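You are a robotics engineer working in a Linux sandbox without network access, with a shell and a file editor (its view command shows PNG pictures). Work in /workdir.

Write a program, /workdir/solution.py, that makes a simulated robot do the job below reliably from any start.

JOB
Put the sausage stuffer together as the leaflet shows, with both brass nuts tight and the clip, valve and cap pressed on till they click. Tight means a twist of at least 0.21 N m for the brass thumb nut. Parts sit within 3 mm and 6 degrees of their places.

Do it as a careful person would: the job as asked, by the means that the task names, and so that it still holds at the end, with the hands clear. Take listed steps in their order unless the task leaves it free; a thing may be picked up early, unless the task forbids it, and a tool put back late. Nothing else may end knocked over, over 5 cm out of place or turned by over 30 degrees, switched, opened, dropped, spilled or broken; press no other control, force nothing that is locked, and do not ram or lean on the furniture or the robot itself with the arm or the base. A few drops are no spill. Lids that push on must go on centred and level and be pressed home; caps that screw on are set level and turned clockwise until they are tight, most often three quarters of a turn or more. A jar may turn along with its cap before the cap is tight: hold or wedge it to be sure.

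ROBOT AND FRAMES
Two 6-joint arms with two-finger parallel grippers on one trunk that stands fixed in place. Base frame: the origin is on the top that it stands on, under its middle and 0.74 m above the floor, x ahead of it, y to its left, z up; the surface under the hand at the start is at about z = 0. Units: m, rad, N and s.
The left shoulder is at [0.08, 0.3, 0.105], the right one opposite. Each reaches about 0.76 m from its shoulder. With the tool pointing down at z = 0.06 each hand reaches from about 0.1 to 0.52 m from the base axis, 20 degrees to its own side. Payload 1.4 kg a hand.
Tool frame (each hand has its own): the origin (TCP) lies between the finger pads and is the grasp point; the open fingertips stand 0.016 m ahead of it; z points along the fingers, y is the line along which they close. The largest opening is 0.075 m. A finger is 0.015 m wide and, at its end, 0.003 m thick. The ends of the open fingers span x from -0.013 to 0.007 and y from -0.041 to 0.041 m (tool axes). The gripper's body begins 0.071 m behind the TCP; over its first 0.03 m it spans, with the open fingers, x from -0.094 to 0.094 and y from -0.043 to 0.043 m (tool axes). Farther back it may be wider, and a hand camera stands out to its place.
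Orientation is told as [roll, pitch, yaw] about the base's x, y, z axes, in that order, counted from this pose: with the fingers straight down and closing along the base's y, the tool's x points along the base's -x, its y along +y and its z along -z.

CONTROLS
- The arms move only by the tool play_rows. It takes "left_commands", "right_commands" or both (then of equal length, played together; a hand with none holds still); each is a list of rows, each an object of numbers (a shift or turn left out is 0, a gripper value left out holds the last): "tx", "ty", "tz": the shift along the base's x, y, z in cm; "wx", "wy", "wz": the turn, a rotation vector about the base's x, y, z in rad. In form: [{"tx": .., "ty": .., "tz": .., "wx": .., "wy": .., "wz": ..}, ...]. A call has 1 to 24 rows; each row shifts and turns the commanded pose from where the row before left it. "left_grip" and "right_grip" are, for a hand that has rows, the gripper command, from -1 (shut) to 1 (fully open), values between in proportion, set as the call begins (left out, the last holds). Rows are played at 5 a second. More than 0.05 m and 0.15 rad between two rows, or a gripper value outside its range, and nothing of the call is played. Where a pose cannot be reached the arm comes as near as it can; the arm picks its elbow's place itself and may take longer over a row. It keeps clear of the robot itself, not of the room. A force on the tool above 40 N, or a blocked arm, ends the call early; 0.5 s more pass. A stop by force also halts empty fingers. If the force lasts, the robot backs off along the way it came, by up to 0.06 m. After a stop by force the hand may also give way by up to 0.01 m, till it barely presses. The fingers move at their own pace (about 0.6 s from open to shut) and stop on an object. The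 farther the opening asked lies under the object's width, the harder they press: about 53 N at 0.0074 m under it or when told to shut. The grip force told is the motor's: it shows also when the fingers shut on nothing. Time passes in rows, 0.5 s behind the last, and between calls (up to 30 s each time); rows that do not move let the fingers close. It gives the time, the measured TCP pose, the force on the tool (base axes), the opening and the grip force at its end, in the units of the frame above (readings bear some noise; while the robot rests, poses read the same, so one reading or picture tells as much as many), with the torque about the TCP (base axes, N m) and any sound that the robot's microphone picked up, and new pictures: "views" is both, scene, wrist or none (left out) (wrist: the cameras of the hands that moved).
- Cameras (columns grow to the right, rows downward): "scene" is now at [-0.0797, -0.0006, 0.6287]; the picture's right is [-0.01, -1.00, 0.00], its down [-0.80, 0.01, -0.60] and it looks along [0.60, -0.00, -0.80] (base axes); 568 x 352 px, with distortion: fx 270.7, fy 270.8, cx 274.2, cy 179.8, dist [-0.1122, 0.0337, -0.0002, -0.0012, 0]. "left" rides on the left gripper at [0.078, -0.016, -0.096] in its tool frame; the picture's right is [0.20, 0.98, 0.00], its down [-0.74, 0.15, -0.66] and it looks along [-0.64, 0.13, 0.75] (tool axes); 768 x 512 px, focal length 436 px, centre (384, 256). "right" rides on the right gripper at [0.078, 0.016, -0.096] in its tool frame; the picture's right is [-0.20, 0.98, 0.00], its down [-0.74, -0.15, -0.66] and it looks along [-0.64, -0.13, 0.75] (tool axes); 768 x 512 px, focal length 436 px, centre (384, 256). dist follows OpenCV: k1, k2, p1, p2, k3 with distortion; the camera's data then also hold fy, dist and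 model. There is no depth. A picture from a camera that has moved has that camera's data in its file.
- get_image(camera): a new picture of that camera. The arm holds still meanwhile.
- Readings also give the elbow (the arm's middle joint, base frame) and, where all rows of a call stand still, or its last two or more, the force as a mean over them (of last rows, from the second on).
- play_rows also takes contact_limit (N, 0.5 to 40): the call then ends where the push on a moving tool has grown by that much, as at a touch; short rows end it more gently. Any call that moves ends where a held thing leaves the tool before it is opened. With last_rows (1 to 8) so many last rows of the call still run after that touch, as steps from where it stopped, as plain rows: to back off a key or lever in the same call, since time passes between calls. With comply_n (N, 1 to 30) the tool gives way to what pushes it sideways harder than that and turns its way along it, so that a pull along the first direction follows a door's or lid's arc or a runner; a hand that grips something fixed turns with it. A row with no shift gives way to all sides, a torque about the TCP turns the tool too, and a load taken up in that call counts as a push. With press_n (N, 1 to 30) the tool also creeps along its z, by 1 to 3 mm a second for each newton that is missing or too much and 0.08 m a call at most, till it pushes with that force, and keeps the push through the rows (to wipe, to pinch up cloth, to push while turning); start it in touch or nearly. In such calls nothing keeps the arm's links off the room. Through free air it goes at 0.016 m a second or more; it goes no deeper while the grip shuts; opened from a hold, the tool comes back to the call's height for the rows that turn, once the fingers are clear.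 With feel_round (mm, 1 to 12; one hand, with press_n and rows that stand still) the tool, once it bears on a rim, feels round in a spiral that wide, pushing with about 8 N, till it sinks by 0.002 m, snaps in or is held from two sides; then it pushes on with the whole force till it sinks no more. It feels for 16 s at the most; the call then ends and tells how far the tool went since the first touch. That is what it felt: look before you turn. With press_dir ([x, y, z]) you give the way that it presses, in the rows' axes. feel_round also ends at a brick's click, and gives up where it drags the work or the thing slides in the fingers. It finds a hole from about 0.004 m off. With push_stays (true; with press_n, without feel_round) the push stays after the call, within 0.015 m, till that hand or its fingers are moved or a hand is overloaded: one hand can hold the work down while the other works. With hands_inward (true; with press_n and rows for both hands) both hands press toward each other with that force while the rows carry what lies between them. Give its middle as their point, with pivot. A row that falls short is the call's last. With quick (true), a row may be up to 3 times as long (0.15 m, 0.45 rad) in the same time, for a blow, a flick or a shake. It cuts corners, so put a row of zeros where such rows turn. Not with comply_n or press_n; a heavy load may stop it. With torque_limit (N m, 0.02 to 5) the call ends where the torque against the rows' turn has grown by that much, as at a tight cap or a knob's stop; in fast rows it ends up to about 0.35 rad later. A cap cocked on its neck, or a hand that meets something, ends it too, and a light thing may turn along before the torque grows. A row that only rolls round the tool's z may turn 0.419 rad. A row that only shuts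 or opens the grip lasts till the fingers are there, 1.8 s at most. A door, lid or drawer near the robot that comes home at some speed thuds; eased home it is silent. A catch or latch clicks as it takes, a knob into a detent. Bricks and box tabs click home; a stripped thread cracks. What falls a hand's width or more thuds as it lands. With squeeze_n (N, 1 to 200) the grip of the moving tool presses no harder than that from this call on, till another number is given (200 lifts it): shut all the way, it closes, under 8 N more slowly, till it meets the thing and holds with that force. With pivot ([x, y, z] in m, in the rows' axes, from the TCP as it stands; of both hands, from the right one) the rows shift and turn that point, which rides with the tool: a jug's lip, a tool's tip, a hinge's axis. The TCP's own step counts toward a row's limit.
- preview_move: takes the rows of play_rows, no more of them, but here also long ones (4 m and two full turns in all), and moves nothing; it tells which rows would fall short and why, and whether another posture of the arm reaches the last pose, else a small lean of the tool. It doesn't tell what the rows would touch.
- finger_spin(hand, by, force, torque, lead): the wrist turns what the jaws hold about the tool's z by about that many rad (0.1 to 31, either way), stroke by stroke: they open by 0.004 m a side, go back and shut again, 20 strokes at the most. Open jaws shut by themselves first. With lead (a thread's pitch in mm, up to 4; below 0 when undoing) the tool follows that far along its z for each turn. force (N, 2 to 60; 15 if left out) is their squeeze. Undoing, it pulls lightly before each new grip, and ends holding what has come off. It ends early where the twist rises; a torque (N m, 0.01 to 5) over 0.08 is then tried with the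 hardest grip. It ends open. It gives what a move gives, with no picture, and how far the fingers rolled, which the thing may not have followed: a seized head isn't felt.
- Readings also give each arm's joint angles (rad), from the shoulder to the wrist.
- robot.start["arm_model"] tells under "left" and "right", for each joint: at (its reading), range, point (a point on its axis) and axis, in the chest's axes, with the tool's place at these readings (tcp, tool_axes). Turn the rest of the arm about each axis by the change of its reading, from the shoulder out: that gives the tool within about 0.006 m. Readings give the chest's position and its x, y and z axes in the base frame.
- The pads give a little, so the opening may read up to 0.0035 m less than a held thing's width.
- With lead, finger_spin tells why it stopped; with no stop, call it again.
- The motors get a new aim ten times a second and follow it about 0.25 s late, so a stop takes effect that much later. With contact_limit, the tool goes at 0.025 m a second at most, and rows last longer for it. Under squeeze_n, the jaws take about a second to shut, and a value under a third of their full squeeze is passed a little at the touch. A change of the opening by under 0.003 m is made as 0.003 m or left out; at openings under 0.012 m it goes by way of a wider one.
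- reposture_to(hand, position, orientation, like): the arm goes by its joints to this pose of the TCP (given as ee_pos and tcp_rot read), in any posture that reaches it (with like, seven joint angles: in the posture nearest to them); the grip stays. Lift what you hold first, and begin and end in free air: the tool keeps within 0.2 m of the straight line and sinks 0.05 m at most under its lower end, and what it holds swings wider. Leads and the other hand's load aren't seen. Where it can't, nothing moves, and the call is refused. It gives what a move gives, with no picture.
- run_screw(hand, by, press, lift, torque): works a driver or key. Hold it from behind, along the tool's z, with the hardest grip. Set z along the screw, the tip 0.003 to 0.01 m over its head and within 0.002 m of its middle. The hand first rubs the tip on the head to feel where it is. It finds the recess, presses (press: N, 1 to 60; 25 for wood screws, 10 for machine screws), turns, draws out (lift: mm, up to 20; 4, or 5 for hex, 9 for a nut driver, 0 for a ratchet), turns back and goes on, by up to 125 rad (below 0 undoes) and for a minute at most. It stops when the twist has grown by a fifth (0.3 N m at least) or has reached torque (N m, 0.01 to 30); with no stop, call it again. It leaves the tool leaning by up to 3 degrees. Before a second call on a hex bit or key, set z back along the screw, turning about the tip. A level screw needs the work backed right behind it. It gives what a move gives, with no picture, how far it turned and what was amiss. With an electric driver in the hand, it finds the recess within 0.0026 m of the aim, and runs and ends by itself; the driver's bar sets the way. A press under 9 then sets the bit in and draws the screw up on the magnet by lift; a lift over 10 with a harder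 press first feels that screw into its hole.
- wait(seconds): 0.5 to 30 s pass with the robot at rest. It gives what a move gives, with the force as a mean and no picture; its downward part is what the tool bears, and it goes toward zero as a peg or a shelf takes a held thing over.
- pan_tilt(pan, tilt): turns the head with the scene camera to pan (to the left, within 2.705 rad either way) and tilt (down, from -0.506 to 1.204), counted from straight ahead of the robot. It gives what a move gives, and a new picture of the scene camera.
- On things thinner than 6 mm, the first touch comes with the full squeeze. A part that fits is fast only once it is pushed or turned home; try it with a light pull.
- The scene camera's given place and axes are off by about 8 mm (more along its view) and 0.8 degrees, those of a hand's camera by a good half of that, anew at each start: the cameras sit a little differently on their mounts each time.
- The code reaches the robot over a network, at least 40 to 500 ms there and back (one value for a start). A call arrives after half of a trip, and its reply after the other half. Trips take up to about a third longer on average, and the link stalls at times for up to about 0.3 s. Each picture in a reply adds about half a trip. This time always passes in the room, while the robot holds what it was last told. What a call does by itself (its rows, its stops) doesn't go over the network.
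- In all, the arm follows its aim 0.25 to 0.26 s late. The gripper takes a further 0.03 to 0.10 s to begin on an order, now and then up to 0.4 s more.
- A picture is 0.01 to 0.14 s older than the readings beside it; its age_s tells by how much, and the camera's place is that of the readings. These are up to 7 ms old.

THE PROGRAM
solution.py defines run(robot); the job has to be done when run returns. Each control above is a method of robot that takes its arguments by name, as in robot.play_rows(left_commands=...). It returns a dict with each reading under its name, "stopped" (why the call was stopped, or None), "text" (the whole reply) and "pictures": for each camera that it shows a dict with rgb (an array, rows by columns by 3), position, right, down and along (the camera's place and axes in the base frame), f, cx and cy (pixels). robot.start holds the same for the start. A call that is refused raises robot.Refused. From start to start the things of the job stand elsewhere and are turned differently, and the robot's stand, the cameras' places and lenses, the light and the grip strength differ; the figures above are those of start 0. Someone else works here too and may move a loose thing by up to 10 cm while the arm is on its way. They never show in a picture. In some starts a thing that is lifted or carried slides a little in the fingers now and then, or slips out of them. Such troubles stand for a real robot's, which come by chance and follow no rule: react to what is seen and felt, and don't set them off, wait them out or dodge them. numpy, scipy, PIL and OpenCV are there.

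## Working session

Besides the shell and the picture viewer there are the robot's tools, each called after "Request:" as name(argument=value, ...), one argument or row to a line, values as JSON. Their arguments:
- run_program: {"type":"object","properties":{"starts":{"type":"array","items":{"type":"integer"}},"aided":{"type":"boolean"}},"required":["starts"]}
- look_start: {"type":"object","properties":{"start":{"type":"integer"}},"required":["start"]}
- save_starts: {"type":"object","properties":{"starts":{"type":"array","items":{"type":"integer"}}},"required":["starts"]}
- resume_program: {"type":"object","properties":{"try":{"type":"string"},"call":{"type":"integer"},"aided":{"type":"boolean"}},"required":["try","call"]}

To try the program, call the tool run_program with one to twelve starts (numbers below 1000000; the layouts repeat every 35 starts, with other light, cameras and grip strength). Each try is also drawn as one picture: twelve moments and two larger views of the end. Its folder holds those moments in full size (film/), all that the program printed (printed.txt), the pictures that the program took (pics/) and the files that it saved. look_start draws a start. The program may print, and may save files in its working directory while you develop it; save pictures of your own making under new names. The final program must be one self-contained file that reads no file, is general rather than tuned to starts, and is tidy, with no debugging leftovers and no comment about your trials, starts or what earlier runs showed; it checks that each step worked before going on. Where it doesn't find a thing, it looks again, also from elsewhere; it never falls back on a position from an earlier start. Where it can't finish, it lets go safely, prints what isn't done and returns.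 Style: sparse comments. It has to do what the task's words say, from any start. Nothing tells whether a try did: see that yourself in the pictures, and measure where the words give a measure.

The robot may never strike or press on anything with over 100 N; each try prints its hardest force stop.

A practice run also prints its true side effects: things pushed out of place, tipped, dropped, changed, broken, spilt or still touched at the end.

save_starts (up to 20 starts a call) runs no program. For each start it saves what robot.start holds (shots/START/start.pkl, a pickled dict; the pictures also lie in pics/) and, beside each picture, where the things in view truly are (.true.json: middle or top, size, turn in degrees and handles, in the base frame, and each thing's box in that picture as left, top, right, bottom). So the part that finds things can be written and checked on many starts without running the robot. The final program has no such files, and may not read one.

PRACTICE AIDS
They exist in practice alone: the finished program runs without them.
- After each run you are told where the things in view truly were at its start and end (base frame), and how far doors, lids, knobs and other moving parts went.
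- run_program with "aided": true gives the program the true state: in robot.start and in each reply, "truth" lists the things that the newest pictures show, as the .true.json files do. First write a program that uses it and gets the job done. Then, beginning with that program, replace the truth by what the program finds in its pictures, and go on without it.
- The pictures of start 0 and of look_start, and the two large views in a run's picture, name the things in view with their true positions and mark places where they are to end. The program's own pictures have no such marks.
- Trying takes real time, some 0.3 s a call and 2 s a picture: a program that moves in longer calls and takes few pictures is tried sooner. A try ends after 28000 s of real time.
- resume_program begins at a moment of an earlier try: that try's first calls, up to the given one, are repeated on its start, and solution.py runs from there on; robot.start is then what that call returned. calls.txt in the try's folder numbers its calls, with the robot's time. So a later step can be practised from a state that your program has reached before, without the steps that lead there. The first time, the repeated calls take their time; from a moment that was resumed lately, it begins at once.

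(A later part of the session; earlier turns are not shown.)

```bash
cd /workdir; cat src/g_motion.py src/h_world.py src/i_find.py
```

```text
# ---------------------------------------------------------------- moving an arm

TOOL_DOWN = np.diag([-1.0, 1, -1])
ROW_KEYS = ('tx', 'ty', 'tz', 'wx', 'wy', 'wz')
JOINT_WEIGHT = np.array([1.0, 1.0, 0.8, 0.5, 0.45, 0.3])
# By how much each joint trails its aim, how much that varies, and how far a load pulls it off (rad)
FRICTION = np.array([1.0, 2.0, 3.0, 8.5, 5.5, 7.0]) * 1e-3
SCATTER = np.array([1.0, 2.5, 3.0, 3.5, 2.5, 3.0]) * 1e-3
DROOP = np.array([1, 6, 10, 30, 20, 10]) * 1e-3


class Trouble(Exception):
    pass


class Missing(Trouble):
    def __init__(self, body):
        super().__init__(f'the {body.kind} is not where it was')
        self.body = body


class Arm:
    """Drives one soft arm so that its true tool, as calibrated, follows poses in the base frame."""

    def __init__(self, world, name, start):
        self.world, self.name, self.side = world, name, 1 if name == 'left' else -1
        self.calibration = Calibration(world.belief, self.side, inverse(self.side, self.told_pose(start)))
        self.read(start)
        self.told_mount = inv(self.told_pose(start)) @ Picture(start['pictures'][name]).told
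        self.camera = Node(world.belief, self.told_mount, spread(4.5, 0.3), self.calibration)
        self.aim, self.bias, self.doubt = self.q, np.zeros(6), SCATTER ** 2
        self.held, self.table_tone, self.barred = None, None, []

    def told_pose(self, reply):
        roll, pitch, yaw = reply[self.name + '_tcp_rot']
        return pose(reply[self.name + '_ee_pos'], rz(yaw) @ ry(pitch) @ rx(roll) @ TOOL_DOWN)

    def moved_to(self, told):
        q = inverse(self.side, told)
        if np.isfinite(q).all():
            self.calibration.moved_to(q)

    def read(self, reply):
        self.moved_to(self.told_pose(reply))
        self.width, self.joints = reply[self.name + '_width'], reply[self.name + '_joint angles']
        self.force, self.torque = (np.array(reply[f'{self.name}_ft_{key}']) for key in ('force', 'torque'))

    @property
    def q(self):
        return self.calibration.q

    @property
    def T(self):
        return self.calibration.T

    @property
    def angles(self):
        return inverse(self.side, self.T)

    @property
    def gap_mm(self):
        return round(self.width / MM)

    def play(self, aims, **options):
        """Sends joint aims as rows; gives the reason if the robot stopped early."""
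        poses = [forward(self.side, self.aim)]
        for q in aims:
            poses += line(poses[-1], forward(self.side, q), 0.048, 0.145)
        for k in range(0, len(poses) - 1, 24):
            reply = self.world.call('play_rows', **self.rows(poses[k:k + 25]), **options)
            stopped = reply['stopped'] or ('a row fell short' if 'out of reach' in reply['text'] else None)
            if stopped or 'press_n' in options:
                self.relax()
                return stopped
        self.aim = aims[-1]
        return None

    def rows(self, poses):
        steps = [np.r_[100 * (B[:3, 3] - A[:3, 3]), rotvec(B[:3, :3] @ A[:3, :3].T)] for A, B in zip(poses, poses[1:])]
        return {self.name + '_commands': [dict(zip(ROW_KEYS, step.round(5).tolist())) for step in steps]}

    def allowed(self, poses):
        """Asks the robot's guard against self-collision about a way, and remembers the posture that it bars."""
        poses = np.array(poses)[np.unique(np.linspace(len(poses) - 1, 0, 24).round().astype(int))]
        aims = np.array([self.aim] + [self.calibration.reading_for(T) + self.bias for T in poses])
        if not np.isfinite(aims).all():
            raise Trouble('a pose is out of reach')
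        short = re.search(r'\(row (\d+)', self.world.call('preview_move', **self.rows(forward(self.side, aims)))['text'])
        if short:
            note('barred', self.name, short.string[:200])
            self.barred.append(inverse(self.side, poses[int(short[1]) - 1]))
        return not short

    def relax(self):
        """Puts the aim, which a stop or a press leaves unknown, where the arm is."""
        self.aim = np.clip(self.q + self.bias, LOW + 0.005, HIGH - 0.005)
        T = forward(self.side, self.aim)
        R = T[:3, :3] @ TOOL_DOWN
        angles = np.arctan2(R[2, 1], R[2, 2]), -np.arcsin(R[2, 0]), np.arctan2(R[1, 0], R[0, 0])
        try:
            self.world.call('reposture_to', hand=self.name, position=T[:3, 3].tolist(),
                            orientation=np.array(angles).tolist(), like=self.joints)
        except Trouble as trouble:
            note('RELAX', trouble)
            self.doubt = self.doubt + DROOP ** 2

    def follow(self, poses, **options):
        return self.steer([self.calibration.reading_for(T) for T in poses], **options)

    def steer(self, readings, rest=2, wait=0, free=True, **options):
        """Moves through free air, leading each joint by its friction and learning its lasting error."""
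        if not np.isfinite(readings).all():
            raise Trouble('a pose is out of reach')
        aims, start, last = [], self.q, self.q
        lead = np.clip(self.aim - self.q - self.bias, -FRICTION, FRICTION)
        for q in readings:
            lead = lead + (FRICTION * np.sign(q - last) - lead) * np.minimum(abs(q - last) / 0.001, 1)
            aims.append(np.clip(q + self.bias + lead, LOW + 0.005, HIGH - 0.005))
            last = q
        stopped = self.play([self.aim] * wait + aims + aims[-1:] * rest, **options)
        if free and not stopped:
            self.doubt = self.doubt + (0.35 * SCATTER) ** 2 + (DROOP * min(norm(self.q - start), 0.5)) ** 2
            gain = self.doubt / (self.doubt + SCATTER ** 2 + FRICTION ** 2 * (abs(self.q - start) < SCATTER))
            self.bias += gain * (self.aim - self.q - lead - self.bias)
            self.doubt *= 1 - gain
        return stopped

    def glide(self, goal, step=0.012, **options):
        return self.follow(line(self.T, goal, step), **options)

    def miss(self, goal, point):
        return apply(goal, point) - apply(self.T, point)

    def settle(self, goal, point=np.zeros(3), within=0.7 * MM, tries=4, **options):
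        for _ in range(tries):
            if norm(self.miss(goal, point)) < within and norm(twist_between(self.T, goal)[3:]) < 0.8 * DEG:
                break
            if self.glide(goal, **options):
                break

    def push(self, shift, turn=np.zeros(3), about=np.zeros(3), **options):
        """Shifts and turns the aim alone, as is needed in touch."""
        target = inverse(self.side, shifted(turned(self.T, turn, about), shift))
        if not np.isfinite(target).all():
            raise Trouble('a pose is out of reach')
        return self.play([self.aim + target - self.angles], **options)

    def jaws(self, opening, squeeze=200):
        return {'squeeze_n': squeeze, self.name + '_grip': 2 * min(opening / FULL_OPENING, 1) - 1}

    def grip(self, opening, squeeze=200):
        self.play([self.aim], **self.jaws(opening, squeeze))

    def changed_load(self):
        self.calibration.shake(0.7)
        self.doubt = self.doubt + DROOP ** 2


# ---------------------------------------------------------------- the scene

KINDS = ('frame', 'leaflet', 'board', 'barrel', 'yoke', 'piston', 'crank', 'pan', 'horn', 'clip', 'rod', 'cap',
         'nut', 'nut', 'valve')
LEAST_SUPPORT = dict(rod=0.3, barrel=0.38, pan=0.38, crank=0.38, nut=0.38, leaflet=0.35)
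LEAST_COLOUR = dict(rod=0, barrel=0.05, pan=0, crank=0.1)
FAR = 0.06
SURVEY_FLOOR, CRUISING_FLOOR = 0.19, 0.035
PARKED = np.array([-0.5, -0.35, 1.2, 1.2, 1.57, 0])


def loaded_hand(opening, load):
    balls = hand_balls(round(opening / MM))
    return balls if load is None else np.r_[balls, np.c_[load, np.full(len(load), 1.5 * MM)]]


def altitude(tools, opening, load=None):
    balls = loaded_hand(opening, load)
    return (tools[:, 2, :3] @ balls[:, :3].T - balls[:, 3]).min(1) + tools[:, 2, 3]


class Body(Node):
    def __init__(self, belief, kind):
        super().__init__(belief, np.eye(4), spread(1, 1))
        self.kind, self.shape, self.known, self.fitted = kind, shapes()[kind], False, False

    @property
    def middle(self):
        return apply(self.T, self.shape.mesh.centre)

    def upright_spread(self, shift, turn):
        """A twist covariance from deviations along and about the base's axes, at the body's middle."""
        A = adjoint(inv(self.T) @ pose(self.middle))
        return A @ spread(shift, turn) @ A.T

    def set_down(self, T, shift, turn):
        self.put(Guess(T), 0)
        self.loosen(self.upright_spread(shift, turn))
        self.known = True


class World:
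    def __init__(self, robot):
        self.robot, self.belief, self.clicks = robot, Filter(), 0
        self.arms = [Arm(self, name, robot.start) for name in ('left', 'right')]
        self.head = Node(self.belief, np.eye(4), spread(8, 0.8))
        self.bodies = [Body(self.belief, kind) for kind in KINDS]
        self.floor = SURVEY_FLOOR

    def __getitem__(self, kind):
        return self.bodies[KINDS.index(kind)]

    def other(self, arm):
        return self.arms[arm is self.arms[0]]

    def call(self, control, **arguments):
        try:
            reply = getattr(self.robot, control)(**arguments)
        except self.robot.Refused as refusal:
            raise Trouble(f'{control} was refused: {refusal}')
        if 'time_s' in reply:
            for arm in self.arms:
                arm.read(reply)
        self.clicks += bool(re.search('heard:.*(click|snap)', reply['text']))
        return reply

    def blockers(self, camera, but=None):
        """The meshes that may hide things from a camera, posed in its frame."""
        items = [(hand_mesh(arm.gap_mm), arm.T) for arm in self.arms]
        items += [(body.shape.mesh, body.T) for body in self.bodies if body.known and body is not but]
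        view = inv(camera)
        return [(mesh, view @ T) for mesh, T in items]

    def find_mount(self, arm, data):
        """Finds where a hand's camera sits, from the fingers that it shows."""
        picture = Picture(data)
        arm.table_tone = picture.table_tone
        fingers = Shape(finger_lofts(arm.width, np.r_[[0.7 * FINGER[0] + 0.3 * FINGER[1]], FINGER[1:]]))
        guess = arm.camera.guess().inverse() @ arm.calibration.guess()
        seen = sight(picture, fingers, guess.T, self.belief.covariance(guess), [])
        if seen and seen.support > 0.3:
            self.belief.absorb(guess, seen.information, seen.pull)

    def picture(self, arm):
        picture = Picture(self.call('get_image', camera=arm.name)['pictures'][arm.name], arm.table_tone)
        arm.moved_to(picture.told @ inv(arm.told_mount))
        if not arm.held:
            picture.blank(picture.silhouette(hand_mesh(arm.gap_mm), inv(arm.camera.local)))
        return picture

    def measure(self, picture, camera, body, slack=0, least_length=40):
        """Fits a body in a picture and takes the result in. None if out of view, else whether it was there."""
        guess = camera.guess().inverse() @ body.guess()
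        seen = sight(picture, body.shape, guess.T, self.belief.covariance(guess) + slack, self.blockers(camera.T, body))
        if seen is None or 0 < seen.length < least_length:
            return None
        if (seen.support < LEAST_SUPPORT.get(body.kind, 0.42) or seen.surprise > 28
                or (body.parent is None and seen.colour < LEAST_COLOUR.get(body.kind, 0.2))):
            return False
        body.loosen(slack)
        self.belief.absorb(guess, seen.information, seen.pull)
        return True

    def look(self, arm, *focus):
        """Takes a picture, updates all that it shows and gives the bodies that were found."""
        picture, found = self.picture(arm), set()
        for held in (a.held for a in self.arms if a.held):
            held.loosen(spread(0.2, 0.25))
        for body in self.bodies:
            if not body.known:
                continue
            there = self.measure(picture, arm.camera, body, least_length=40 if body in focus else 120)
            if there is False and body in focus:
                there = self.measure(picture, arm.camera, body, self.slack(body))
            if there:
                found.add(body)
        self.latest = picture, arm.camera
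        return found

    def slack(self, body):
        """How far a body may have shifted unnoticed."""
        if body.parent is None:
            return body.upright_spread((6, 6, 0.3), (0.5, 0.5, 6))
        return body.upright_spread(3, 8 if isinstance(body.parent, Calibration) else 4)

    def clearance(self, arm, tools, opening, load=None, ignore=(), others=None, taper=0.0):
        """The least gap that an arm, its hand and its load leave at each tool pose; wide gaps count as FAR.

        With a taper, gaps count for less the farther they are from the fingertips, as a turn of the tool uses them up.
        """
        if len(tools) > 60:
            return np.concatenate([self.clearance(arm, batch, opening, load, ignore, others, taper)
                                   for batch in np.array_split(tools, len(tools) // 50 + 1)])
        angles, hand = np.nan_to_num(inverse(arm.side, tools)), loaded_hand(opening, load)
        balls = np.concatenate([placed_balls(tools, hand), link_balls(arm.side, angles)[:, 2:]], 1)
        weights = 1 / (1 + taper * np.clip(np.r_[norm(hand[:, :3]), np.ones(16)] - 0.02, 0, 0.1))
        centres, radii = np.ascontiguousarray(np.moveaxis(balls[..., :3], -1, 0)), balls[..., 3]
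        lows, highs = centres - radii, centres + radii
        x, y, z = centres[..., :len(hand)] - shoulder(arm.side)[:, None, None]
        gap = np.min([np.full(len(tools), FAR), (lows[2] * weights).min(1),
                      (np.sqrt(x * x + y * y + np.maximum(z - 0.02, 0) ** 2) - hand[:, 3]).min(1) - 0.055,
                      (np.hypot(centres[0] + 0.05, centres[1]) - radii).min(1) - 0.07,
                      *(0.2 * norm((angles - q) * JOINT_WEIGHT) - 0.015 for q in arm.barred)], 0)

        def near(points, margin):
            low, high = points.min(0)[:, None] - margin, points.max(0)[:, None] + margin
            rows = np.flatnonzero(((bounds[1] > low) & (bounds[0] < high)).all(0))
            i, j = np.nonzero(((highs[:, rows] > low[..., None]) & (lows[:, rows] < high[..., None])).all(0))
            return rows[i], j

        bounds, other = (lows.min(2), highs.max(2)), self.other(arm)
        others = np.array([other.T] if others is None else others)
        for theirs in (link_balls(other.side, inverse(other.side, others)).reshape(-1, 4),
                       placed_balls(others, hand_balls(other.gap_mm)).reshape(-1, 4)):
            i, j = near(theirs[:, :3], theirs[:, 3].max() + 0.055)
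            d, k = cKDTree(theirs[:, :3]).query(centres[:, i, j].T, distance_upper_bound=0.15)
            np.minimum.at(gap, i, d - radii[i, j] - np.r_[theirs[:, 3], 0][k] - 0.03)
        for body in self.bodies:
            if body.known and body not in ignore and body.parent is not arm.calibration:
                T = body.T
                i, j = near(apply(T, body.shape.corners), 0.025)
                if len(i):
                    d = body.shape.distance(apply(inv(T), centres[:, i, j].T)) - radii[i, j]
                    np.minimum.at(gap, i, (d - (0.004 if body.kind == 'leaflet' else 0)) * weights[j])
        return gap


def discover(world, picture, camera):
    pass
```

```bash
cd /workdir; cat src/j_plan.py src/k_steps.py
```

```text
# ---------------------------------------------------------------- planning paths, views and grasps

CRUISING_GAP, LEAST_GAP = 0.014, 0.0012
APPROACH, NEAR = 0.075, 0.028
NARROW, RELEASE = 0.007, 0.003
STOPOVER, DEAD_END = 2.5, 25
PAD_CORNERS = np.array([(-9, -14), (7, 15.5)])
HAND_CORNERS = np.array([(-0.008, 0.016, 1), (0.007, 0.016, 1), (-0.066, -0.059, 1), (-0.098, -0.067, 1),
                         (0.092, -0.086, 1)])

Hold = collections.namedtuple('Hold', 'arm tool site turn')
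Move = collections.namedtuple('Move', 'body hold stopover')


def backed(T, distance):
    return T @ pose(-distance * EZ)


def detours(arm, ends, count, rng):
    """Joint angles scattered about the straight way between two postures, mostly above it."""
    between = ends[0] + np.clip(rng.uniform(-0.4, 1.4, (count, 1)), 0, 1) * (ends[1] - ends[0])
    scale = rng.uniform(0.05, 1, (count, 1))
    moved = shifted(forward(arm.side, between), scale * rng.normal((0, 0, 0.1), (0.11, 0.11, 0.06), (count, 3)))
    bent = between + scale * (rng.normal(0, 0.2, (count, 6)) / JOINT_WEIGHT ** 0.6 + (0, -0.3, -0.15, 0, 0, 0))
    return np.r_[inverse(arm.side, moved), bent]


def plan_path(world, arm, goal):
    """Tool poses along straight joint moves that keep clear of everything; a lazy roadmap finds the corners."""
    load = apply(arm.held.local, arm.held.shape.cloud) if arm.held else None
    ends = np.array([arm.angles, inverse(arm.side, goal)])
    if not np.isfinite(ends).all():
        raise Trouble('a pose is out of reach')

    def margins(tools):
        return np.c_[world.clearance(arm, tools, arm.width, load), altitude(tools, arm.width, load)]

    def between(a, b, step):
        return forward(arm.side, np.linspace(a, b, int(abs((b - a) * JOINT_WEIGHT).max() / step) + 2)[1:])

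    def free(tools):
        leeway = end_margins - 1.5 * MM + 0.2 * norm(tools[:, None, :3, 3] - end_poses[:, :3, 3])[..., None]
        good = (margins(tools) >= np.minimum(leeway.min(1), (CRUISING_GAP, world.floor))).all(1)
        if arm.held and arm.held.kind == 'barrel':
            good &= (tools @ arm.held.local)[:, 2, 2] > np.cos(28 * DEG)
        return good

    end_poses, rng = forward(arm.side, ends), np.random.default_rng(0)
    end_margins, nodes, checked = margins(end_poses), ends, {}
    exits = [exit for d in (0.025, 0.05, 0.09, 0.14) for exit in (shifted(end_poses, d * EZ), backed(end_poses, d))]
    for count in (0, 20, 60, 150, 300):
        extra = detours(arm, ends, count, rng) if count else inverse(arm.side, np.concatenate(exits))
        extra = extra[arm.calibration.room(extra) > 0.04]
        for batch in np.array_split(extra, len(extra) // 50 + 1):
            nodes = np.r_[nodes, batch[free(forward(arm.side, batch))]] if len(batch) else nodes
        lengths = norm((nodes[:, None] - nodes) * JOINT_WEIGHT) + 0.05
        for (i, j), passable in checked.items():
            lengths[i, j] = lengths[j, i] = lengths[i, j] * passable
        for _ in range(40 + count):
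            before = csgraph.dijkstra(lengths ** (1.5 if count > 20 else 1), indices=1, return_predecessors=True)[1]
            route = [0]
            while before[route[-1]] >= 0:
                route.append(before[route[-1]])
            if len(route) == 1:
                break
            for i, j in zip(route, route[1:]):
                if (i, j) not in checked:
                    checked[i, j] = free(between(nodes[i], nodes[j], 0.02)).all()
                if not checked[i, j]:
                    lengths[i, j] = lengths[j, i] = 0
                    break
            else:
                legs = [between(nodes[i], nodes[j], 0.035 if arm.held else 0.05) for i, j in zip(route, route[1:])]
                return [T for leg in legs for T in (*leg, leg[-1])][:-1]
    raise Trouble('there is no free path')


def reach_cost(arm, tools, lenience=0):
    """A cost for being near a joint's limit at any of the poses along the last but two axis."""
    room = arm.calibration.room(inverse(arm.side, tools)).min(-1)
    return np.where(room > 0.045 - 0.035 * lenience, np.maximum(1 - room / 0.25, 0) ** 2 * 2.5, np.inf)


def gap_cost(gap, lenience=0):
    return np.where(gap > LEAST_GAP - 2 * MM * lenience, np.maximum(1 - gap / (6 * MM), 0) ** 2 * 4, np.inf)


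def plan_view(world, arm, marks, distance, unlike=(), subject=None, others=None):
    """A tool pose whose camera shows the marks, from a direction unlike the given ones."""
    middle = marks.mean(0)
    heading = np.arctan2(*(middle - shoulder(arm.side))[1::-1])
    grid = np.array(list(itertools.product(
        np.arange(-100, 101, 25), np.arange(-20, 81, 16), (-35, 0, 35), (-0.35, 0, 0.35), (1, 1.25, 1.5))))
    R = rz(heading) @ rx(grid[:, 2] * DEG) @ ry(-grid[:, 1] * DEG) @ rz(grid[:, 0] * DEG) @ TOOL_DOWN
    rays = unit(np.c_[grid[:, 3], np.full(len(grid), -0.27), np.ones(len(grid))]) @ arm.camera.local[:3, :3].T
    sights = np.einsum('nij,nj->ni', R, rays)
    tools = pose(middle - sights * distance * grid[:, 4:] - R @ arm.camera.local[:3, 3], R)
    cost = reach_cost(arm, tools[:, None]) + 0.3 * norm((inverse(arm.side, tools) - arm.angles) * JOINT_WEIGHT)
    cost += 1.5 * (grid[:, 4] - 1) + abs(grid[:, 3]) + 2 * (sights[:, 2] + 0.72) ** 2
    for direction in unlike:
        cost += 2.5 * (sights @ unit(direction)) ** 2
    order = np.argsort(cost)[:np.isfinite(cost).sum()]
    best, best_cost = None, np.inf
    for batch in np.split(order, range(60, len(order), 60)):
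        if not len(batch) or cost[batch[0]] > best_cost:
            break
        batch = batch[altitude(tools[batch], arm.width) > world.floor + 0.01]
        for k in batch[world.clearance(arm, tools[batch], arm.width, others=others) > 0.018]:
            if cost[k] < best_cost:
                camera = tools[k] @ arm.camera.local
                blockers = world.blockers(camera, subject)
                blockers[world.arms.index(arm)] = hand_mesh(arm.gap_mm), inv(arm.camera.local)
                p = apply(inv(camera), marks)
                lost = hidden(p, blockers, 4 * MM) | (abs(p[:, :2]) > p[:, 2:] * (0.82, 0.54)).any(1)
                if lost.mean() < 0.8 and cost[k] + 5 * lost.mean() < best_cost:
                    best, best_cost = tools[k], cost[k] + 5 * lost.mean()
    return best


class Grasps:
    """All the tool poses, in a part's frame, that pinch it at one of its sites."""

    def __init__(self, shape):
        poses, details, sites = [], [], []
        leans, offsets = np.arange(-170, 181, 10), list(itertools.product((-5, -1, 3), (5, 9, 12, 14.5, 17)))
        if shape.mesh.radius < 0.013:
            offsets = list(itertools.product(np.arange(-7, 6, 1.5), np.arange(9, 18, 1.5)))
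        for site, flip, lean in itertools.product(shape.sites, (1, -1)[:1 + (len(shape.alike) == 1)],
                                                  leans[abs(leans) <= shape.lean]):
            y = flip * np.asarray(site.axis)
            z = rot(y * lean * DEG) @ -EZ
            x = np.cross(y, z)
            face = np.array([u * site.half_length * np.cross(y, EZ) + v * site.half_height * EZ
                             for u in np.linspace(-1, 1, 9) for v in np.linspace(-1, 1, 9)]) @ np.c_[x, z]
            for offset in offsets:
                depth = np.minimum(face + offset - PAD_CORNERS[0], PAD_CORNERS[1] - face - offset).min(1)
                touch = face[depth > 1.5]
                if len(touch) and np.ptp(touch, axis=0).max() > 3:
                    weak = np.maximum(1 - norm(np.ptp(touch, axis=0)) / 14, 0) + np.maximum(1 - depth.max() / 6, 0)
                    cost = site.cost + 2 * weak ** 2 + (lean / 50) ** 2 + 0.02 * norm(np.subtract(offset, (-1, 6)))
                    poses.append(pose((site.centre - np.c_[x, z] @ offset) * MM, np.c_[x, y, z]))
                    details.append((site.width * MM, cost))
                    sites.append(site)
        poses, details = np.array(poses), np.array(details)
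        keep = np.ones(len(poses), bool)
        for width, distance in itertools.product(set(details[:, 0]), (0, 0.012, 0.03)):
            for k in np.array_split(np.flatnonzero(keep & (details[:, 0] == width)), len(poses) // 200 + 1):
                balls = placed_balls(backed(poses[k], distance), hand_balls(round(self.opening(width) / MM)))
                keep[k] = (shape.distance(balls[..., :3]) - balls[..., 3]).min(1) > 2 * MM
        self.poses, self.widths, self.costs = poses[keep], *details[keep].T
        self.sites = list(itertools.compress(sites, keep))

    @staticmethod
    def opening(width):
        return min(width + 0.014, FULL_OPENING)


@functools.lru_cache()
def grasps_of(shape):
    return Grasps(shape)


class Holds:
    """What it costs to take or leave a part at some poses with each grasp; collisions are checked on demand."""

    def __init__(self, world, arm, body, parts, rise, picking, holds=None, widths=None, ignore=()):
        grasps = grasps_of(body.shape)
        self.world, self.arm, self.parts, self.rise, self.picking = world, arm, parts, rise, picking
        self.holds, self.widths = (grasps.poses, grasps.widths) if holds is None else (holds, widths)
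        self.lenience = holds is not None
        self.backs, self.ignore = (0.012, 0.035, APPROACH) if picking else (0.012, 0.04), (body, *ignore)
        upward = np.einsum('pi,hij->phj', parts[:, 2, :3], self.holds[:, :3]) + parts[:, None, 2, 3:] * (0, 0, 0, 1)
        lowest = (upward[..., [0, 2, 3]] @ HAND_CORNERS.T).min(-1) - abs(upward[..., 1]) * (self.widths / 2 + 0.008)
        self.cost, self.checked = np.full(lowest.shape, np.inf), np.zeros(lowest.shape, bool)
        rows, columns = np.nonzero((upward[..., 2] < -0.15) & (lowest > LEAST_GAP - 3 * MM * self.lenience))
        tools = parts[rows] @ self.holds[columns]
        stations = np.stack([tools, shifted(tools, rise), backed(tools, self.backs[-1])], 1)
        self.cost[rows, columns] = reach_cost(arm, stations, self.lenience) + 0.5 * (1 + upward[rows, columns, 2])

    def gaps(self, tools, width, opening):
        stations = [(backed(tools, d), opening) for d in (0, *self.backs)]
        stations += [(shifted(tools, t * self.rise), width) for t in (0.5, 1)]
        gap, parked = np.full(len(tools), FAR), [forward(-self.arm.side, PARKED)]
        for poses, jaws in stations:
            left = gap > -2 * MM * self.lenience
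            if left.any():
                gap[left] = np.minimum(gap[left], self.world.clearance(
                    self.arm, poses[left], jaws, ignore=self.ignore, others=parked, taper=12 if self.picking else 30))
        return gap

    def confirm(self, rows, columns):
        fresh = ~self.checked[rows, columns]
        for width in set(self.widths[columns[fresh]]):
            k = fresh & (self.widths[columns] == width)
            tools = self.parts[rows[k]] @ self.holds[columns[k]]
            if self.picking:
                cost = gap_cost(self.gaps(tools, width, Grasps.opening(width)))
                tight = cost > 1.5
                cost[tight] = np.minimum(cost[tight], 1.5 + gap_cost(self.gaps(tools[tight], width, width + NARROW)))
            else:
                cost = gap_cost(self.gaps(tools, width, width + RELEASE) + 0.7 * MM, self.lenience)
            self.cost[rows[k], columns[k]] += cost
        self.checked[rows, columns] = True


def cheapest(base, *ends):
    """The grasp that costs least at all ends together: its cost, its index and the pose to use at each end."""
    while True:
        total = base + sum(end.cost.min(0) for end in ends)
        order = np.argsort(total)[:min(24, np.isfinite(total).sum())]
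        if not len(order):
            return np.inf, None, None
        rows = [end.cost[:, order].argmin(0) for end in ends]
        if all(end.checked[r[0], order[0]] for end, r in zip(ends, rows)):
            return total[order[0]], order[0], [r[0] for r in rows]
        for end, r in zip(ends, rows):
            end.confirm(r, order)


def free_spots(world, body):
    """Places on the table, within easy reach, that leave room round a part."""
    spots = np.array(list(itertools.product(np.arange(0.14, 0.47, 0.02), np.arange(-0.38, 0.39, 0.02), [0.01])))
    room = np.min([norm(spots[:, :2] - shoulder(side)[:2]) - 0.11 for side in (1, -1)], 0)
    for other in world.bodies:
        if other.known and other is not body:
            room = np.minimum(room, cKDTree(apply(other.T, other.shape.cloud)[:, :2]).query(spots[:, :2])[0])
    spare, chosen = room - body.shape.mesh.radius, []
    for k in np.argsort(0.1 * abs(spots[:, 0] - 0.3) - np.minimum(spare, 0.05)):
        if spare[k] > 0.018 and all(norm(spots[k] - c) > 0.075 for c in chosen):
            chosen.append(spots[k])
    return np.array(chosen[:12]).reshape(-1, 3) * (1, 1, 0)


def resting_poses(shape, spots, rests):
    poses = []
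    for rest in rests:
        centred = shifted(rest, apply(rest, shape.mesh.centre) * (-1, -1, 0))
        turns = ALL_ROUND[:1] if shape.round and abs(rest[2, 2]) > 0.9 else ALL_ROUND[::2]
        poses += [pose(spot, R) @ centred for spot in spots for R in turns]
    return np.array(poses).reshape(-1, 4, 4)


def best_leg(body, starts, ends):
    """The cost of the best way to carry a part from one set of poses to another, and the hold for it."""
    grasps = grasps_of(body.shape)
    legs = [(*cheapest(grasps.costs, start, end), start) for start, end in zip(starts, ends)]
    cost, grasp, rows, start = min(legs, key=lambda leg: leg[0])
    if grasp is None:
        return np.inf, None
    turn = body.shape.alike[rows[0]]
    return cost, Hold(start.arm, turn @ grasps.poses[grasp], grasps.sites[grasp], turn)


def holds_at(world, body, T, rise, picking, ignore=()):
    return [Holds(world, arm, body, T @ body.shape.alike, rise, picking, ignore=ignore) for arm in world.arms]


def plan_stopover(world, body, picks, seats, limit):
    """The cheapest move to a free place on the table, counting the way on to the seats if any are given."""
    shape, costs = body.shape, grasps_of(body.shape).costs
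    stops = resting_poses(shape, free_spots(world, body), shape.rests if shape.round else shape.rests[:1])
    holds = [holds_at(world, body, T, 0.03 * EZ, True) for T in stops]

    def hope(there):
        first, second = (min((costs + a.cost.min(0) + b.cost.min(0)).min() for a, b in zip(there, ends))
                         for ends in (picks, seats or there))
        return STOPOVER + first + min(second, DEAD_END)

    move, hopes = None, np.array([hope(there) for there in holds])
    for _ in range(25):
        if not len(hopes) or hopes.min() >= limit:
            break
        k = hopes.argmin()
        cost, hold = best_leg(body, picks, holds[k])
        cost += STOPOVER + min(best_leg(body, holds[k], seats or holds[k])[0], DEAD_END)
        if cost < limit:
            limit, move = cost, Move(body, hold, stops[k])
        hopes = np.array([hope(there) if old < limit else old for old, there in zip(hopes, holds)])
        hopes[k] = np.inf
    return move


def plan_move(world, body, seat, rise):
    """The next move toward seating a part: straight there, by way of the table, or clearing away a neighbour."""
    lift = lift_for(world, body)
    picks, seats = holds_at(world, body, body.T, lift, True), holds_at(world, body, seat, rise, False)
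    cost, hold = best_leg(body, picks, seats)
    move = Move(body, hold, None) if hold else None
    if best_leg(body, picks, picks)[1]:
        least = best_leg(body, seats, seats)[0]
        if cost > least + STOPOVER:
            move = plan_stopover(world, body, picks, seats, cost) or move
        return move
    loose = [other for other in world.bodies if other.known and other.shape.sites and not other.fitted
             and other is not body]
    loose.sort(key=lambda other: norm(other.middle - body.middle) - other.shape.mesh.radius)
    for count in (1, 2):
        for others in itertools.combinations(loose[:4], count):
            picks = holds_at(world, body, body.T, lift, True, others)
            if best_leg(body, picks, picks)[1]:
                for other in others:
                    move = move or plan_stopover(world, other, holds_at(world, other, other.T, lift_for(world, other),
                                                                        True), None, np.inf)
            if move:
                return move
    return None


def lift_for(world, body):
    """How far a part has to go straight up to come free of where it is."""
    heights = np.arange(0.02, 0.11, 0.005)
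    gaps = np.full(len(heights), FAR)
    cloud = apply(body.T, body.shape.cloud) + heights[:, None, None] * EZ
    for other in world.bodies:
        if other.known and other is not body and other.kind != 'leaflet':
            gaps = np.minimum(gaps, other.shape.distance(apply(inv(other.T), cloud)).min(1))
    return (heights[np.argmax(gaps > 6 * MM)] + 0.008) * EZ


# ---------------------------------------------------------------- the leaflet

class Step:
    """A part's seat on its parent, how far out of it the two first meet (mm) and the push that sends it home (N)."""

    def __init__(self, name, body, parent, seat, entry, push=0, way_out=EZ, clicks=False):
        self.name, self.body, self.parent, self.push, self.clicks = name, body, parent, push, clicks
        self.local, self.entry, self.way_out = pose(np.multiply(seat, MM)), entry * MM, way_out
        self.nose = way_out * (body.shape.mesh.vertices @ way_out).min()

    @property
    def seat(self):
        return self.parent.T @ self.local

    @property
    def out(self):
        return self.parent.T[:3, :3] @ self.way_out

    @property
    def rise(self):
        return self.out * (self.entry + 0.012)

    @property
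    def height(self):
        return (self.body.T - self.seat)[:3, 3] @ self.out

    def error(self):
        """How far the part is from its seat, as a twist in the seat's axes."""
        twists = [twist_between(self.seat, self.body.T @ turn) for turn in self.body.shape.alike]
        twist = min(twists, key=lambda t: norm(t[3:]))
        twist[5] *= not self.body.shape.round
        return twist


def leaflet_steps(world):
    frame, barrel, piston, yoke, rod = (world[kind] for kind in ('frame', 'barrel', 'piston', 'yoke', 'rod'))
    nuts = [body for body in world.bodies if body.kind == 'nut']
    return [Step('drip pan', world['pan'], frame, (0, -115, 14), 3.2),
            Step('barrel', barrel, frame, (0, 0, 14), 12),
            Step('horn', world['horn'], barrel, (0, -46, 24), 34),
            Step('clip', world['clip'], barrel, (0, -48.5, 32.2), 8.9, 28, clicks=True),
            Step('piston', piston, barrel, (0, 0, 73), 22, 15),
            Step('valve', world['valve'], piston, VENT, 4.8, 28, clicks=True),
            Step('yoke', yoke, frame, (0, 0, 143.8), 27.2),
            Step('first nut', nuts[0], frame, (-70, 0, 153.6), 17.7, 5),
            Step('second nut', nuts[1], frame, (70, 0, 153.6), 17.7, 5),
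            Step('rod', rod, yoke, (0, 0, -41), 86),
            Step('cap', world['cap'], rod, (0, 0, 116), 13, 28, clicks=True),
            Step('crank', world['crank'], yoke, (16, -45, 28.2), 23, 8, way_out=-EY)]
```

```bash
cd /workdir; cat src/m_handle.py src/n_job.py; cat build.py
```

```text
# ---------------------------------------------------------------- handling parts

GENTLY = dict(contact_limit=12)


def travel(world, arm, goal, then=(), **options):
    """Takes a hand to a pose, provided that the robot will let it go on from there as planned."""
    for _ in range(4):
        path = plan_path(world, arm, goal)
        if arm.allowed(path) and (not len(then) or arm.allowed(path[::-1][::len(path) // 16 + 1][::-1] + list(then))):
            stopped = arm.follow(path, **options)
            world.other(arm).barred.clear()
            if stopped:
                raise Trouble(f'the {arm.name} arm was stopped on its way: {stopped}')
            return
        if world.clearance(arm, np.array([goal, *then]), arm.width, ignore=world.bodies).min() < -5 * MM:
            break
    raise Trouble(f'the {arm.name} arm would meet the robot')


def park(world, arm):
    if norm(arm.angles - PARKED) > 0.2:
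        travel(world, arm, forward(arm.side, PARKED))


def marks_of(body):
    points = body.shape.cloud
    return apply(body.T, points[np.linspace(0, len(points) - 1, 16).astype(int)])


def go_and_see(world, arm, marks, distance, **wishes):
    """Brings an arm's camera to where it shows the marks; False if there is no such place."""
    for _ in range(3):
        view = plan_view(world, arm, marks, distance, **wishes)
        if view is None:
            break
        try:
            travel(world, arm, view)
            return True
        except Trouble as trouble:
            note('no view', trouble)
            arm.barred.append(inverse(arm.side, view))
    return False


def take_hold(world, body, hold):
    """Makes a part ride with the hand that has closed on it, lined up between the pads."""
    arm, site = hold.arm, hold.site
    body.put(body.guess(), 0, arm.calibration)
    centre = apply(hold.turn, np.multiply(site.centre, MM))
    lever = adjoint(pose(centre, inv(body.local)[:3, :3]))
    body.loosen(lever @ spread((0.5, 2, 0.5), (3, 1.5, 3)) @ lever.T)
    across = body.local[1, :3]
    rows, misses, widths = [np.r_[across, np.cross(centre, across)]], [-apply(body.local, centre)[1]], [0.3 * MM]
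    for direction, half in ((np.cross(site.axis, EZ), site.half_length), (EZ, site.half_height)):
        if half > 2 and body.kind != 'horn':
            direction = hold.turn[:3, :3] @ direction
            rows.append(np.r_[0, 0, 0, np.cross(direction, across)])
            misses.append(-direction @ across)
            widths.append(1.2 * DEG)
    rows = np.array(rows) / np.array(widths)[:, None]
    world.belief.absorb(arm.calibration.guess().inverse() @ body.guess(), rows.T @ rows,
                        rows.T @ np.divide(misses, widths))
    arm.held, arm.grasped, body.fitted = body, centre, False


def check_held(world, arm, shift=1.0, turn=2.5):
    """Looks at the part in a hand, allowing for it having slid between the pads."""
    body = arm.held
    lever = adjoint(pose(arm.grasped, inv(body.local)[:3, :3]))
    body.loosen(lever @ spread((shift, 0.1, shift), (0.3, turn, 0.3)) @ lever.T)
    if body not in world.look(arm, body):
        raise Trouble(f'the {body.kind} does not show in the hand')


def approach_gap(world, arm, tool, opening):
    return world.clearance(arm, np.array([backed(tool, d) for d in (0, 0.006, 0.012, 0.02, 0.035)]), opening).min()


def best_opening(world, arm, tool, width):
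    """The opening that leaves most room on both sides of the fingers."""
    openings = np.minimum(width + np.array([NARROW, 0.01, 0.014, 0.02, 0.028]), FULL_OPENING)
    return max(openings, key=lambda jaws: min(approach_gap(world, arm, tool, jaws), 7 * MM) - 0.02 * jaws)


def pick(world, body, hold):
    arm, width, lift = hold.arm, hold.site.width * MM, lift_for(world, body)
    planned = body.T @ hold.tool
    park(world, world.other(arm))
    opening = best_opening(world, arm, planned, width)
    travel(world, arm, backed(planned, APPROACH), [planned, shifted(planned, lift)], **arm.jaws(opening))
    for distance in (NEAR, 0.012):
        body.loosen(body.upright_spread((0.7, 0.7, 0.1), (0.1, 0.1, 1)))
        if body not in world.look(arm, body):
            raise Missing(body)
        goal = body.T @ hold.tool
        note('pick', body.kind, twist_between(planned, goal), 'opening', opening / MM)
        if (norm(goal[:3, 3] - planned[:3, 3]) > 10 * MM or approach_gap(world, arm, goal, opening) < 0.3 * MM
                or reach_cost(arm, goal[None], 1) == np.inf):
            raise Trouble(f'the {body.kind} lies otherwise than planned for')
        arm.settle(backed(goal, distance), within=distance / 8, tries=2, **({} if distance == NEAR else GENTLY))
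    arm.glide(goal, 0.004, **GENTLY)
    arm.settle(goal, within=1.3 * MM, tries=2, **GENTLY)
    note('at grasp', arm.miss(goal, np.zeros(3)) @ goal[:3, :3] / MM)
    if norm(arm.miss(goal, np.zeros(3))) > 3 * MM:
        raise Trouble(f'the fingers did not get round the {body.kind}')
    arm.grip(0)
    note('width', arm.width / MM, hold.site.width)
    if not -4.5 * MM < arm.width - width < 2.5 * MM:
        arm.grip(opening)
        raise Trouble(f'the fingers did not close on the {body.kind}')
    take_hold(world, body, hold)
    arm.changed_load()
    stopped = arm.glide(shifted(arm.T, lift), 0.006)
    if stopped:
        raise Trouble(f'the {body.kind} did not come up: {stopped}')
    check_held(world, arm, 0.5, 2)


def best_turn(world, arm, T, rise):
    """Of the turns that leave a held part alike, the one in which it is best put at T."""
    body = arm.held
    ends = Holds(world, arm, body, T @ body.shape.alike, rise, False, inv(body.local)[None], np.array([arm.width]))
    rows = cheapest(0, ends)[2]
    if rows is None:
        raise Trouble(f'the {body.kind} cannot be put there as it is held')
    return body.shape.alike[rows[0]]


def let_go(world, arm, parent=None):
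    """Opens a hand as far as there is room and draws it back."""
    body = arm.held
    body.put(body.guess(), body.upright_spread(0.6, 1.2), parent)
    arm.held = None
    way = np.array([backed(arm.T, d) for d in (0, 0.012, 0.04)])
    openings = np.minimum(arm.width + np.array([0.016, 0.011, 0.007, 0.0045]), FULL_OPENING)
    roomy = [jaws for jaws in openings if world.clearance(arm, way, jaws, ignore=(body,)).min() > 1.5 * MM]
    arm.grip(roomy[0] if roomy else openings[-1])
    arm.changed_load()
    arm.follow(line(arm.T, way[1], 0.003) + line(way[1], way[2], 0.008))


def put_down(world, arm, T):
    body = arm.held
    T = T @ best_turn(world, arm, T, 0.03 * EZ)
    travel(world, arm, shifted(T, 0.03 * EZ) @ inv(body.local))
    check_held(world, arm)
    arm.settle(shifted(T, 0.006 * EZ) @ inv(body.local), within=1.5 * MM)
    arm.glide(shifted(T, -0.001 * EZ) @ inv(body.local), 0.003, contact_limit=8)
    note('put down', (body.T - T)[:3, 3] / MM)
    let_go(world, arm)
    body.loosen(body.upright_spread((1.5, 1.5, 1), 3))
    rest_on_table(world, body)
    if body not in world.look(arm, body):
        raise Missing(body)


def rest_on_table(world, body):
    """Takes in that a part lies on the table in the nearest of its resting poses."""
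    up = body.T[2, :3]
    ways = [rest @ turn for rest in body.shape.rests for turn in body.shape.alike]
    rest = max(ways, key=lambda T: T[2, :3] @ up)
    if body.shape.round and abs(rest[2, 2]) < 0.9:
        rest = rest @ pose(R=rz(swing(up * (1, 1, 0), rest[2, :3])[2]))
    level = turned(body.T, swing(body.T[:3, :3] @ rest[2, :3], EZ), body.middle)
    level[2, 3] = rest[2, 3]
    world.belief.tie(body.guess(), level, body.upright_spread((300, 300, 0.3), (0.4, 0.4, 300)))


class Insertion:
    """Guides a held part onto its seat, watched by both hands' cameras."""

    def __init__(self, world, arm, step):
        self.world, self.arm, self.step, self.body = world, arm, step, step.body
        self.turn, self.watched = best_turn(world, arm, step.seat, step.rise), False

    def goal(self, height):
        return shifted(self.step.seat @ self.turn, height * self.step.out) @ inv(self.body.local)

    @property
    def nose(self):
        return apply(self.body.local @ inv(self.turn), self.step.nose)

    def look(self):
        for arm in (self.arm, self.world.other(self.arm))[:1 + self.watched]:
            self.world.look(arm, self.body, self.step.parent)
        note('look', self.step.name, self.step.error())

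    def hover(self):
        world, arm, step = self.world, self.arm, self.step
        travel(world, arm, self.goal(step.entry + 0.012), [self.goal(0), backed(self.goal(0), 0.04)])
        check_held(world, arm)
        mouth = apply(step.seat, step.nose) + step.entry * step.out
        marks = np.r_[marks_of(self.body)[::2], mouth + 0.012 * ALL_ROUND[::3, 0]]
        way = [arm.T, self.goal(0), backed(self.goal(0), 0.04)]
        self.watched = go_and_see(world, world.other(arm), marks, 0.22, unlike=[mouth - arm.camera.T[:3, 3]],
                                  subject=self.body, others=way)
        if self.watched and not arm.allowed(way[1:]):
            observer = world.other(arm)
            travel(world, observer, shifted(observer.T, 0.05 * unit(observer.camera.T[:3, 3] - mouth)))
            arm.barred.clear()

    def enter(self):
        """Lines the part up and lowers it a little way in."""
        arm, step = self.arm, self.step
        depth = min(step.entry - 1.5 * MM, 4 * MM)
        for attempt in range(2):
            arm.settle(self.goal(step.entry + 0.008), self.nose, 2 * MM, 2)
            self.look()
            arm.glide(self.goal(step.entry + 0.003), 0.002)
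            self.look()
            stopped = arm.glide(self.goal(step.entry - depth - 2 * MM), 0.0015, contact_limit=7)
            arm.calibration.bend()
            self.look()
            note('probe', bool(stopped), self.step.error(), 'in by', (step.entry - step.height) / MM)
            if step.height < step.entry - 0.6 * depth:
                return
        arm.play([arm.aim] * 3, press_n=10, feel_round=3, press_dir=list(-step.out))
        note('felt', self.step.error())

    def press(self, force):
        self.arm.play([self.arm.aim] * 8, press_n=force, press_dir=list(-self.step.out))
        self.arm.calibration.bend()
        note('pressed', force, self.step.error(), self.world.clicks, self.arm.force)

    def screw(self):
        world, arm, step = self.world, self.arm, self.step
        hold = inv(self.body.local)
        for stroke in range(int(CONFIG.get('strokes', 30))):
            here = shifted(step.seat, (step.height - 1.5 * MM) * step.out) @ self.turn
            tools = here @ pose(R=rz(np.arange(-150, 151, 7.5) * DEG)) @ hold
            good = (reach_cost(arm, tools[:, None]) < 2) & (world.clearance(arm, tools, 0.037, ignore=[self.body]) > 2 * MM)
            labels = ndimage.label(good)[0]
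            tools = tools[labels == labels[20]][::-1][:20]
            note('stroke', len(tools), labels[20])
            if stroke:
                self.body.put(self.body.guess(), 0, step.parent)
                arm.held = None
                now = np.argmin([norm(twist_between(arm.T, T)[3:]) for T in tools])
                arm.follow(shifted(tools[now::-1], 1.5 * MM * EZ), wait=3, **arm.jaws(0.037))
                arm.grip(0, 30)
                self.body.put(Guess(arm.T @ inv(hold)), spread(0.7, 2), arm.calibration)
                arm.held = self.body
            else:
                tools = tools[np.argmin([norm(twist_between(arm.T, T)[3:]) for T in tools]):]
            stopped = arm.follow(tools, free=False, torque_limit=0.25)
            note('turned', stopped, 'torque', arm.torque, 'width', arm.width / MM, step.error())
            self.body.loosen(spread(0.5, 1))
            world.look(world.other(arm) if self.watched else arm, self.body, step.parent)
            note('look', step.error(), [t['centre'] for t in DEV['reply'].get('truth', []) if 'nut' in t['name']])
            if stopped:
                break

    def run(self):
        arm, step = self.arm, self.step
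        self.hover()
        self.enter()
        stopped = arm.glide(self.goal(-1 * MM), 0.004, contact_limit=10)
        note('slid', bool(stopped), self.step.error())
        if step.push:
            self.press(step.push)
        self.look()
        if self.body.kind == 'nut':
            self.screw()
        let_go(self.world, arm, step.parent)
        self.body.loosen(self.body.upright_spread((0.5, 0.5, 2), 1))
        self.look()
        self.body.fitted = True


# ---------------------------------------------------------------- the job

def survey(world):
    """Looks the table over with both hands' cameras, which also calibrates the arms."""
    for arm in world.arms:
        world.find_mount(arm, world.robot.start['pictures'][arm.name])
    for arm in world.arms:
        park(world, arm)
    for arm in world.arms:
        seen = []
        for x, y in ((0.33, 0.05), (0.5, 0.1), (0.48, 0.33), (0.25, 0.33), (0.22, 0.08), (0.35, 0)):
            marks = (x, y * arm.side, 0) + 0.07 * ALL_ROUND[::3, 0]
            if go_and_see(world, arm, marks, 0.36, unlike=seen[-1:]):
                world.look(arm)
                discover(world, *world.latest)
                seen.append(marks[0] - arm.camera.T[:3, 3])
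        park(world, arm)
    world.floor = CRUISING_FLOOR


def do_step(world, step):
    for _ in range(8):
        try:
            move = plan_move(world, step.body, step.seat, step.rise)
            if move is None:
                break
            note('move', move.body.kind, move.hold.arm.name, move.stopover is not None)
            pick(world, move.body, move.hold)
            if move.stopover is None:
                Insertion(world, move.hold.arm, step).run()
                park(world, world.other(move.hold.arm))
                return
            put_down(world, move.hold.arm, move.stopover)
        except Trouble as trouble:
            note('TROUBLE', trouble)
            if any(arm.held for arm in world.arms):
                raise
            arm = move.hold.arm
            arm.glide(backed(arm.T, 0.04))
            move.body.loosen(move.body.upright_spread((5, 5, 0.3), (1, 1, 15)))
            world.look(arm, move.body)
    raise Trouble(f'there is no way to take the {step.name}')


def run(robot):
    world = World(robot)
    survey(world)
    for step in leaflet_steps(world):
        do_step(world, step)
#!/usr/bin/env python3
"""build.py final | build.py [truth=1] [stop=NAME] [skip=a,b] [state=FILE] [extra=FILE]"""
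import sys,glob,re,base64,zlib
src=''.join(open(f).read() for f in sorted(glob.glob('/workdir/src/*.py')))
if sys.argv[1:]==['final']:
    src=re.sub(r'^ *note\(.*\)\n','',src,flags=re.M)
    assert 'note(' not in src
else:
    cfg=dict(a.split('=',1) for a in sys.argv[1:])
    if 'skip' in cfg: cfg['skip']=cfg['skip'].split(',')
    if 'state' in cfg:
        f,=glob.glob(cfg['state']); print('resume at call',int(re.search(r'state_(\d+)',f).group(1)),f)
        cfg['state']=base64.b64encode(zlib.compress(open(f,'rb').read())).decode()
    t=open('/workdir/dev/truth.py').read(); t=t[:t.index('def show')]
    src+='\n\nCONFIG=%r\n'%cfg+t+open('/workdir/dev/hooks.py').read()
    if 'extra' in cfg: src+=open(cfg['extra']).read()
compile(src,'solution.py','exec'); open('/workdir/solution.py','w').write(src)
```

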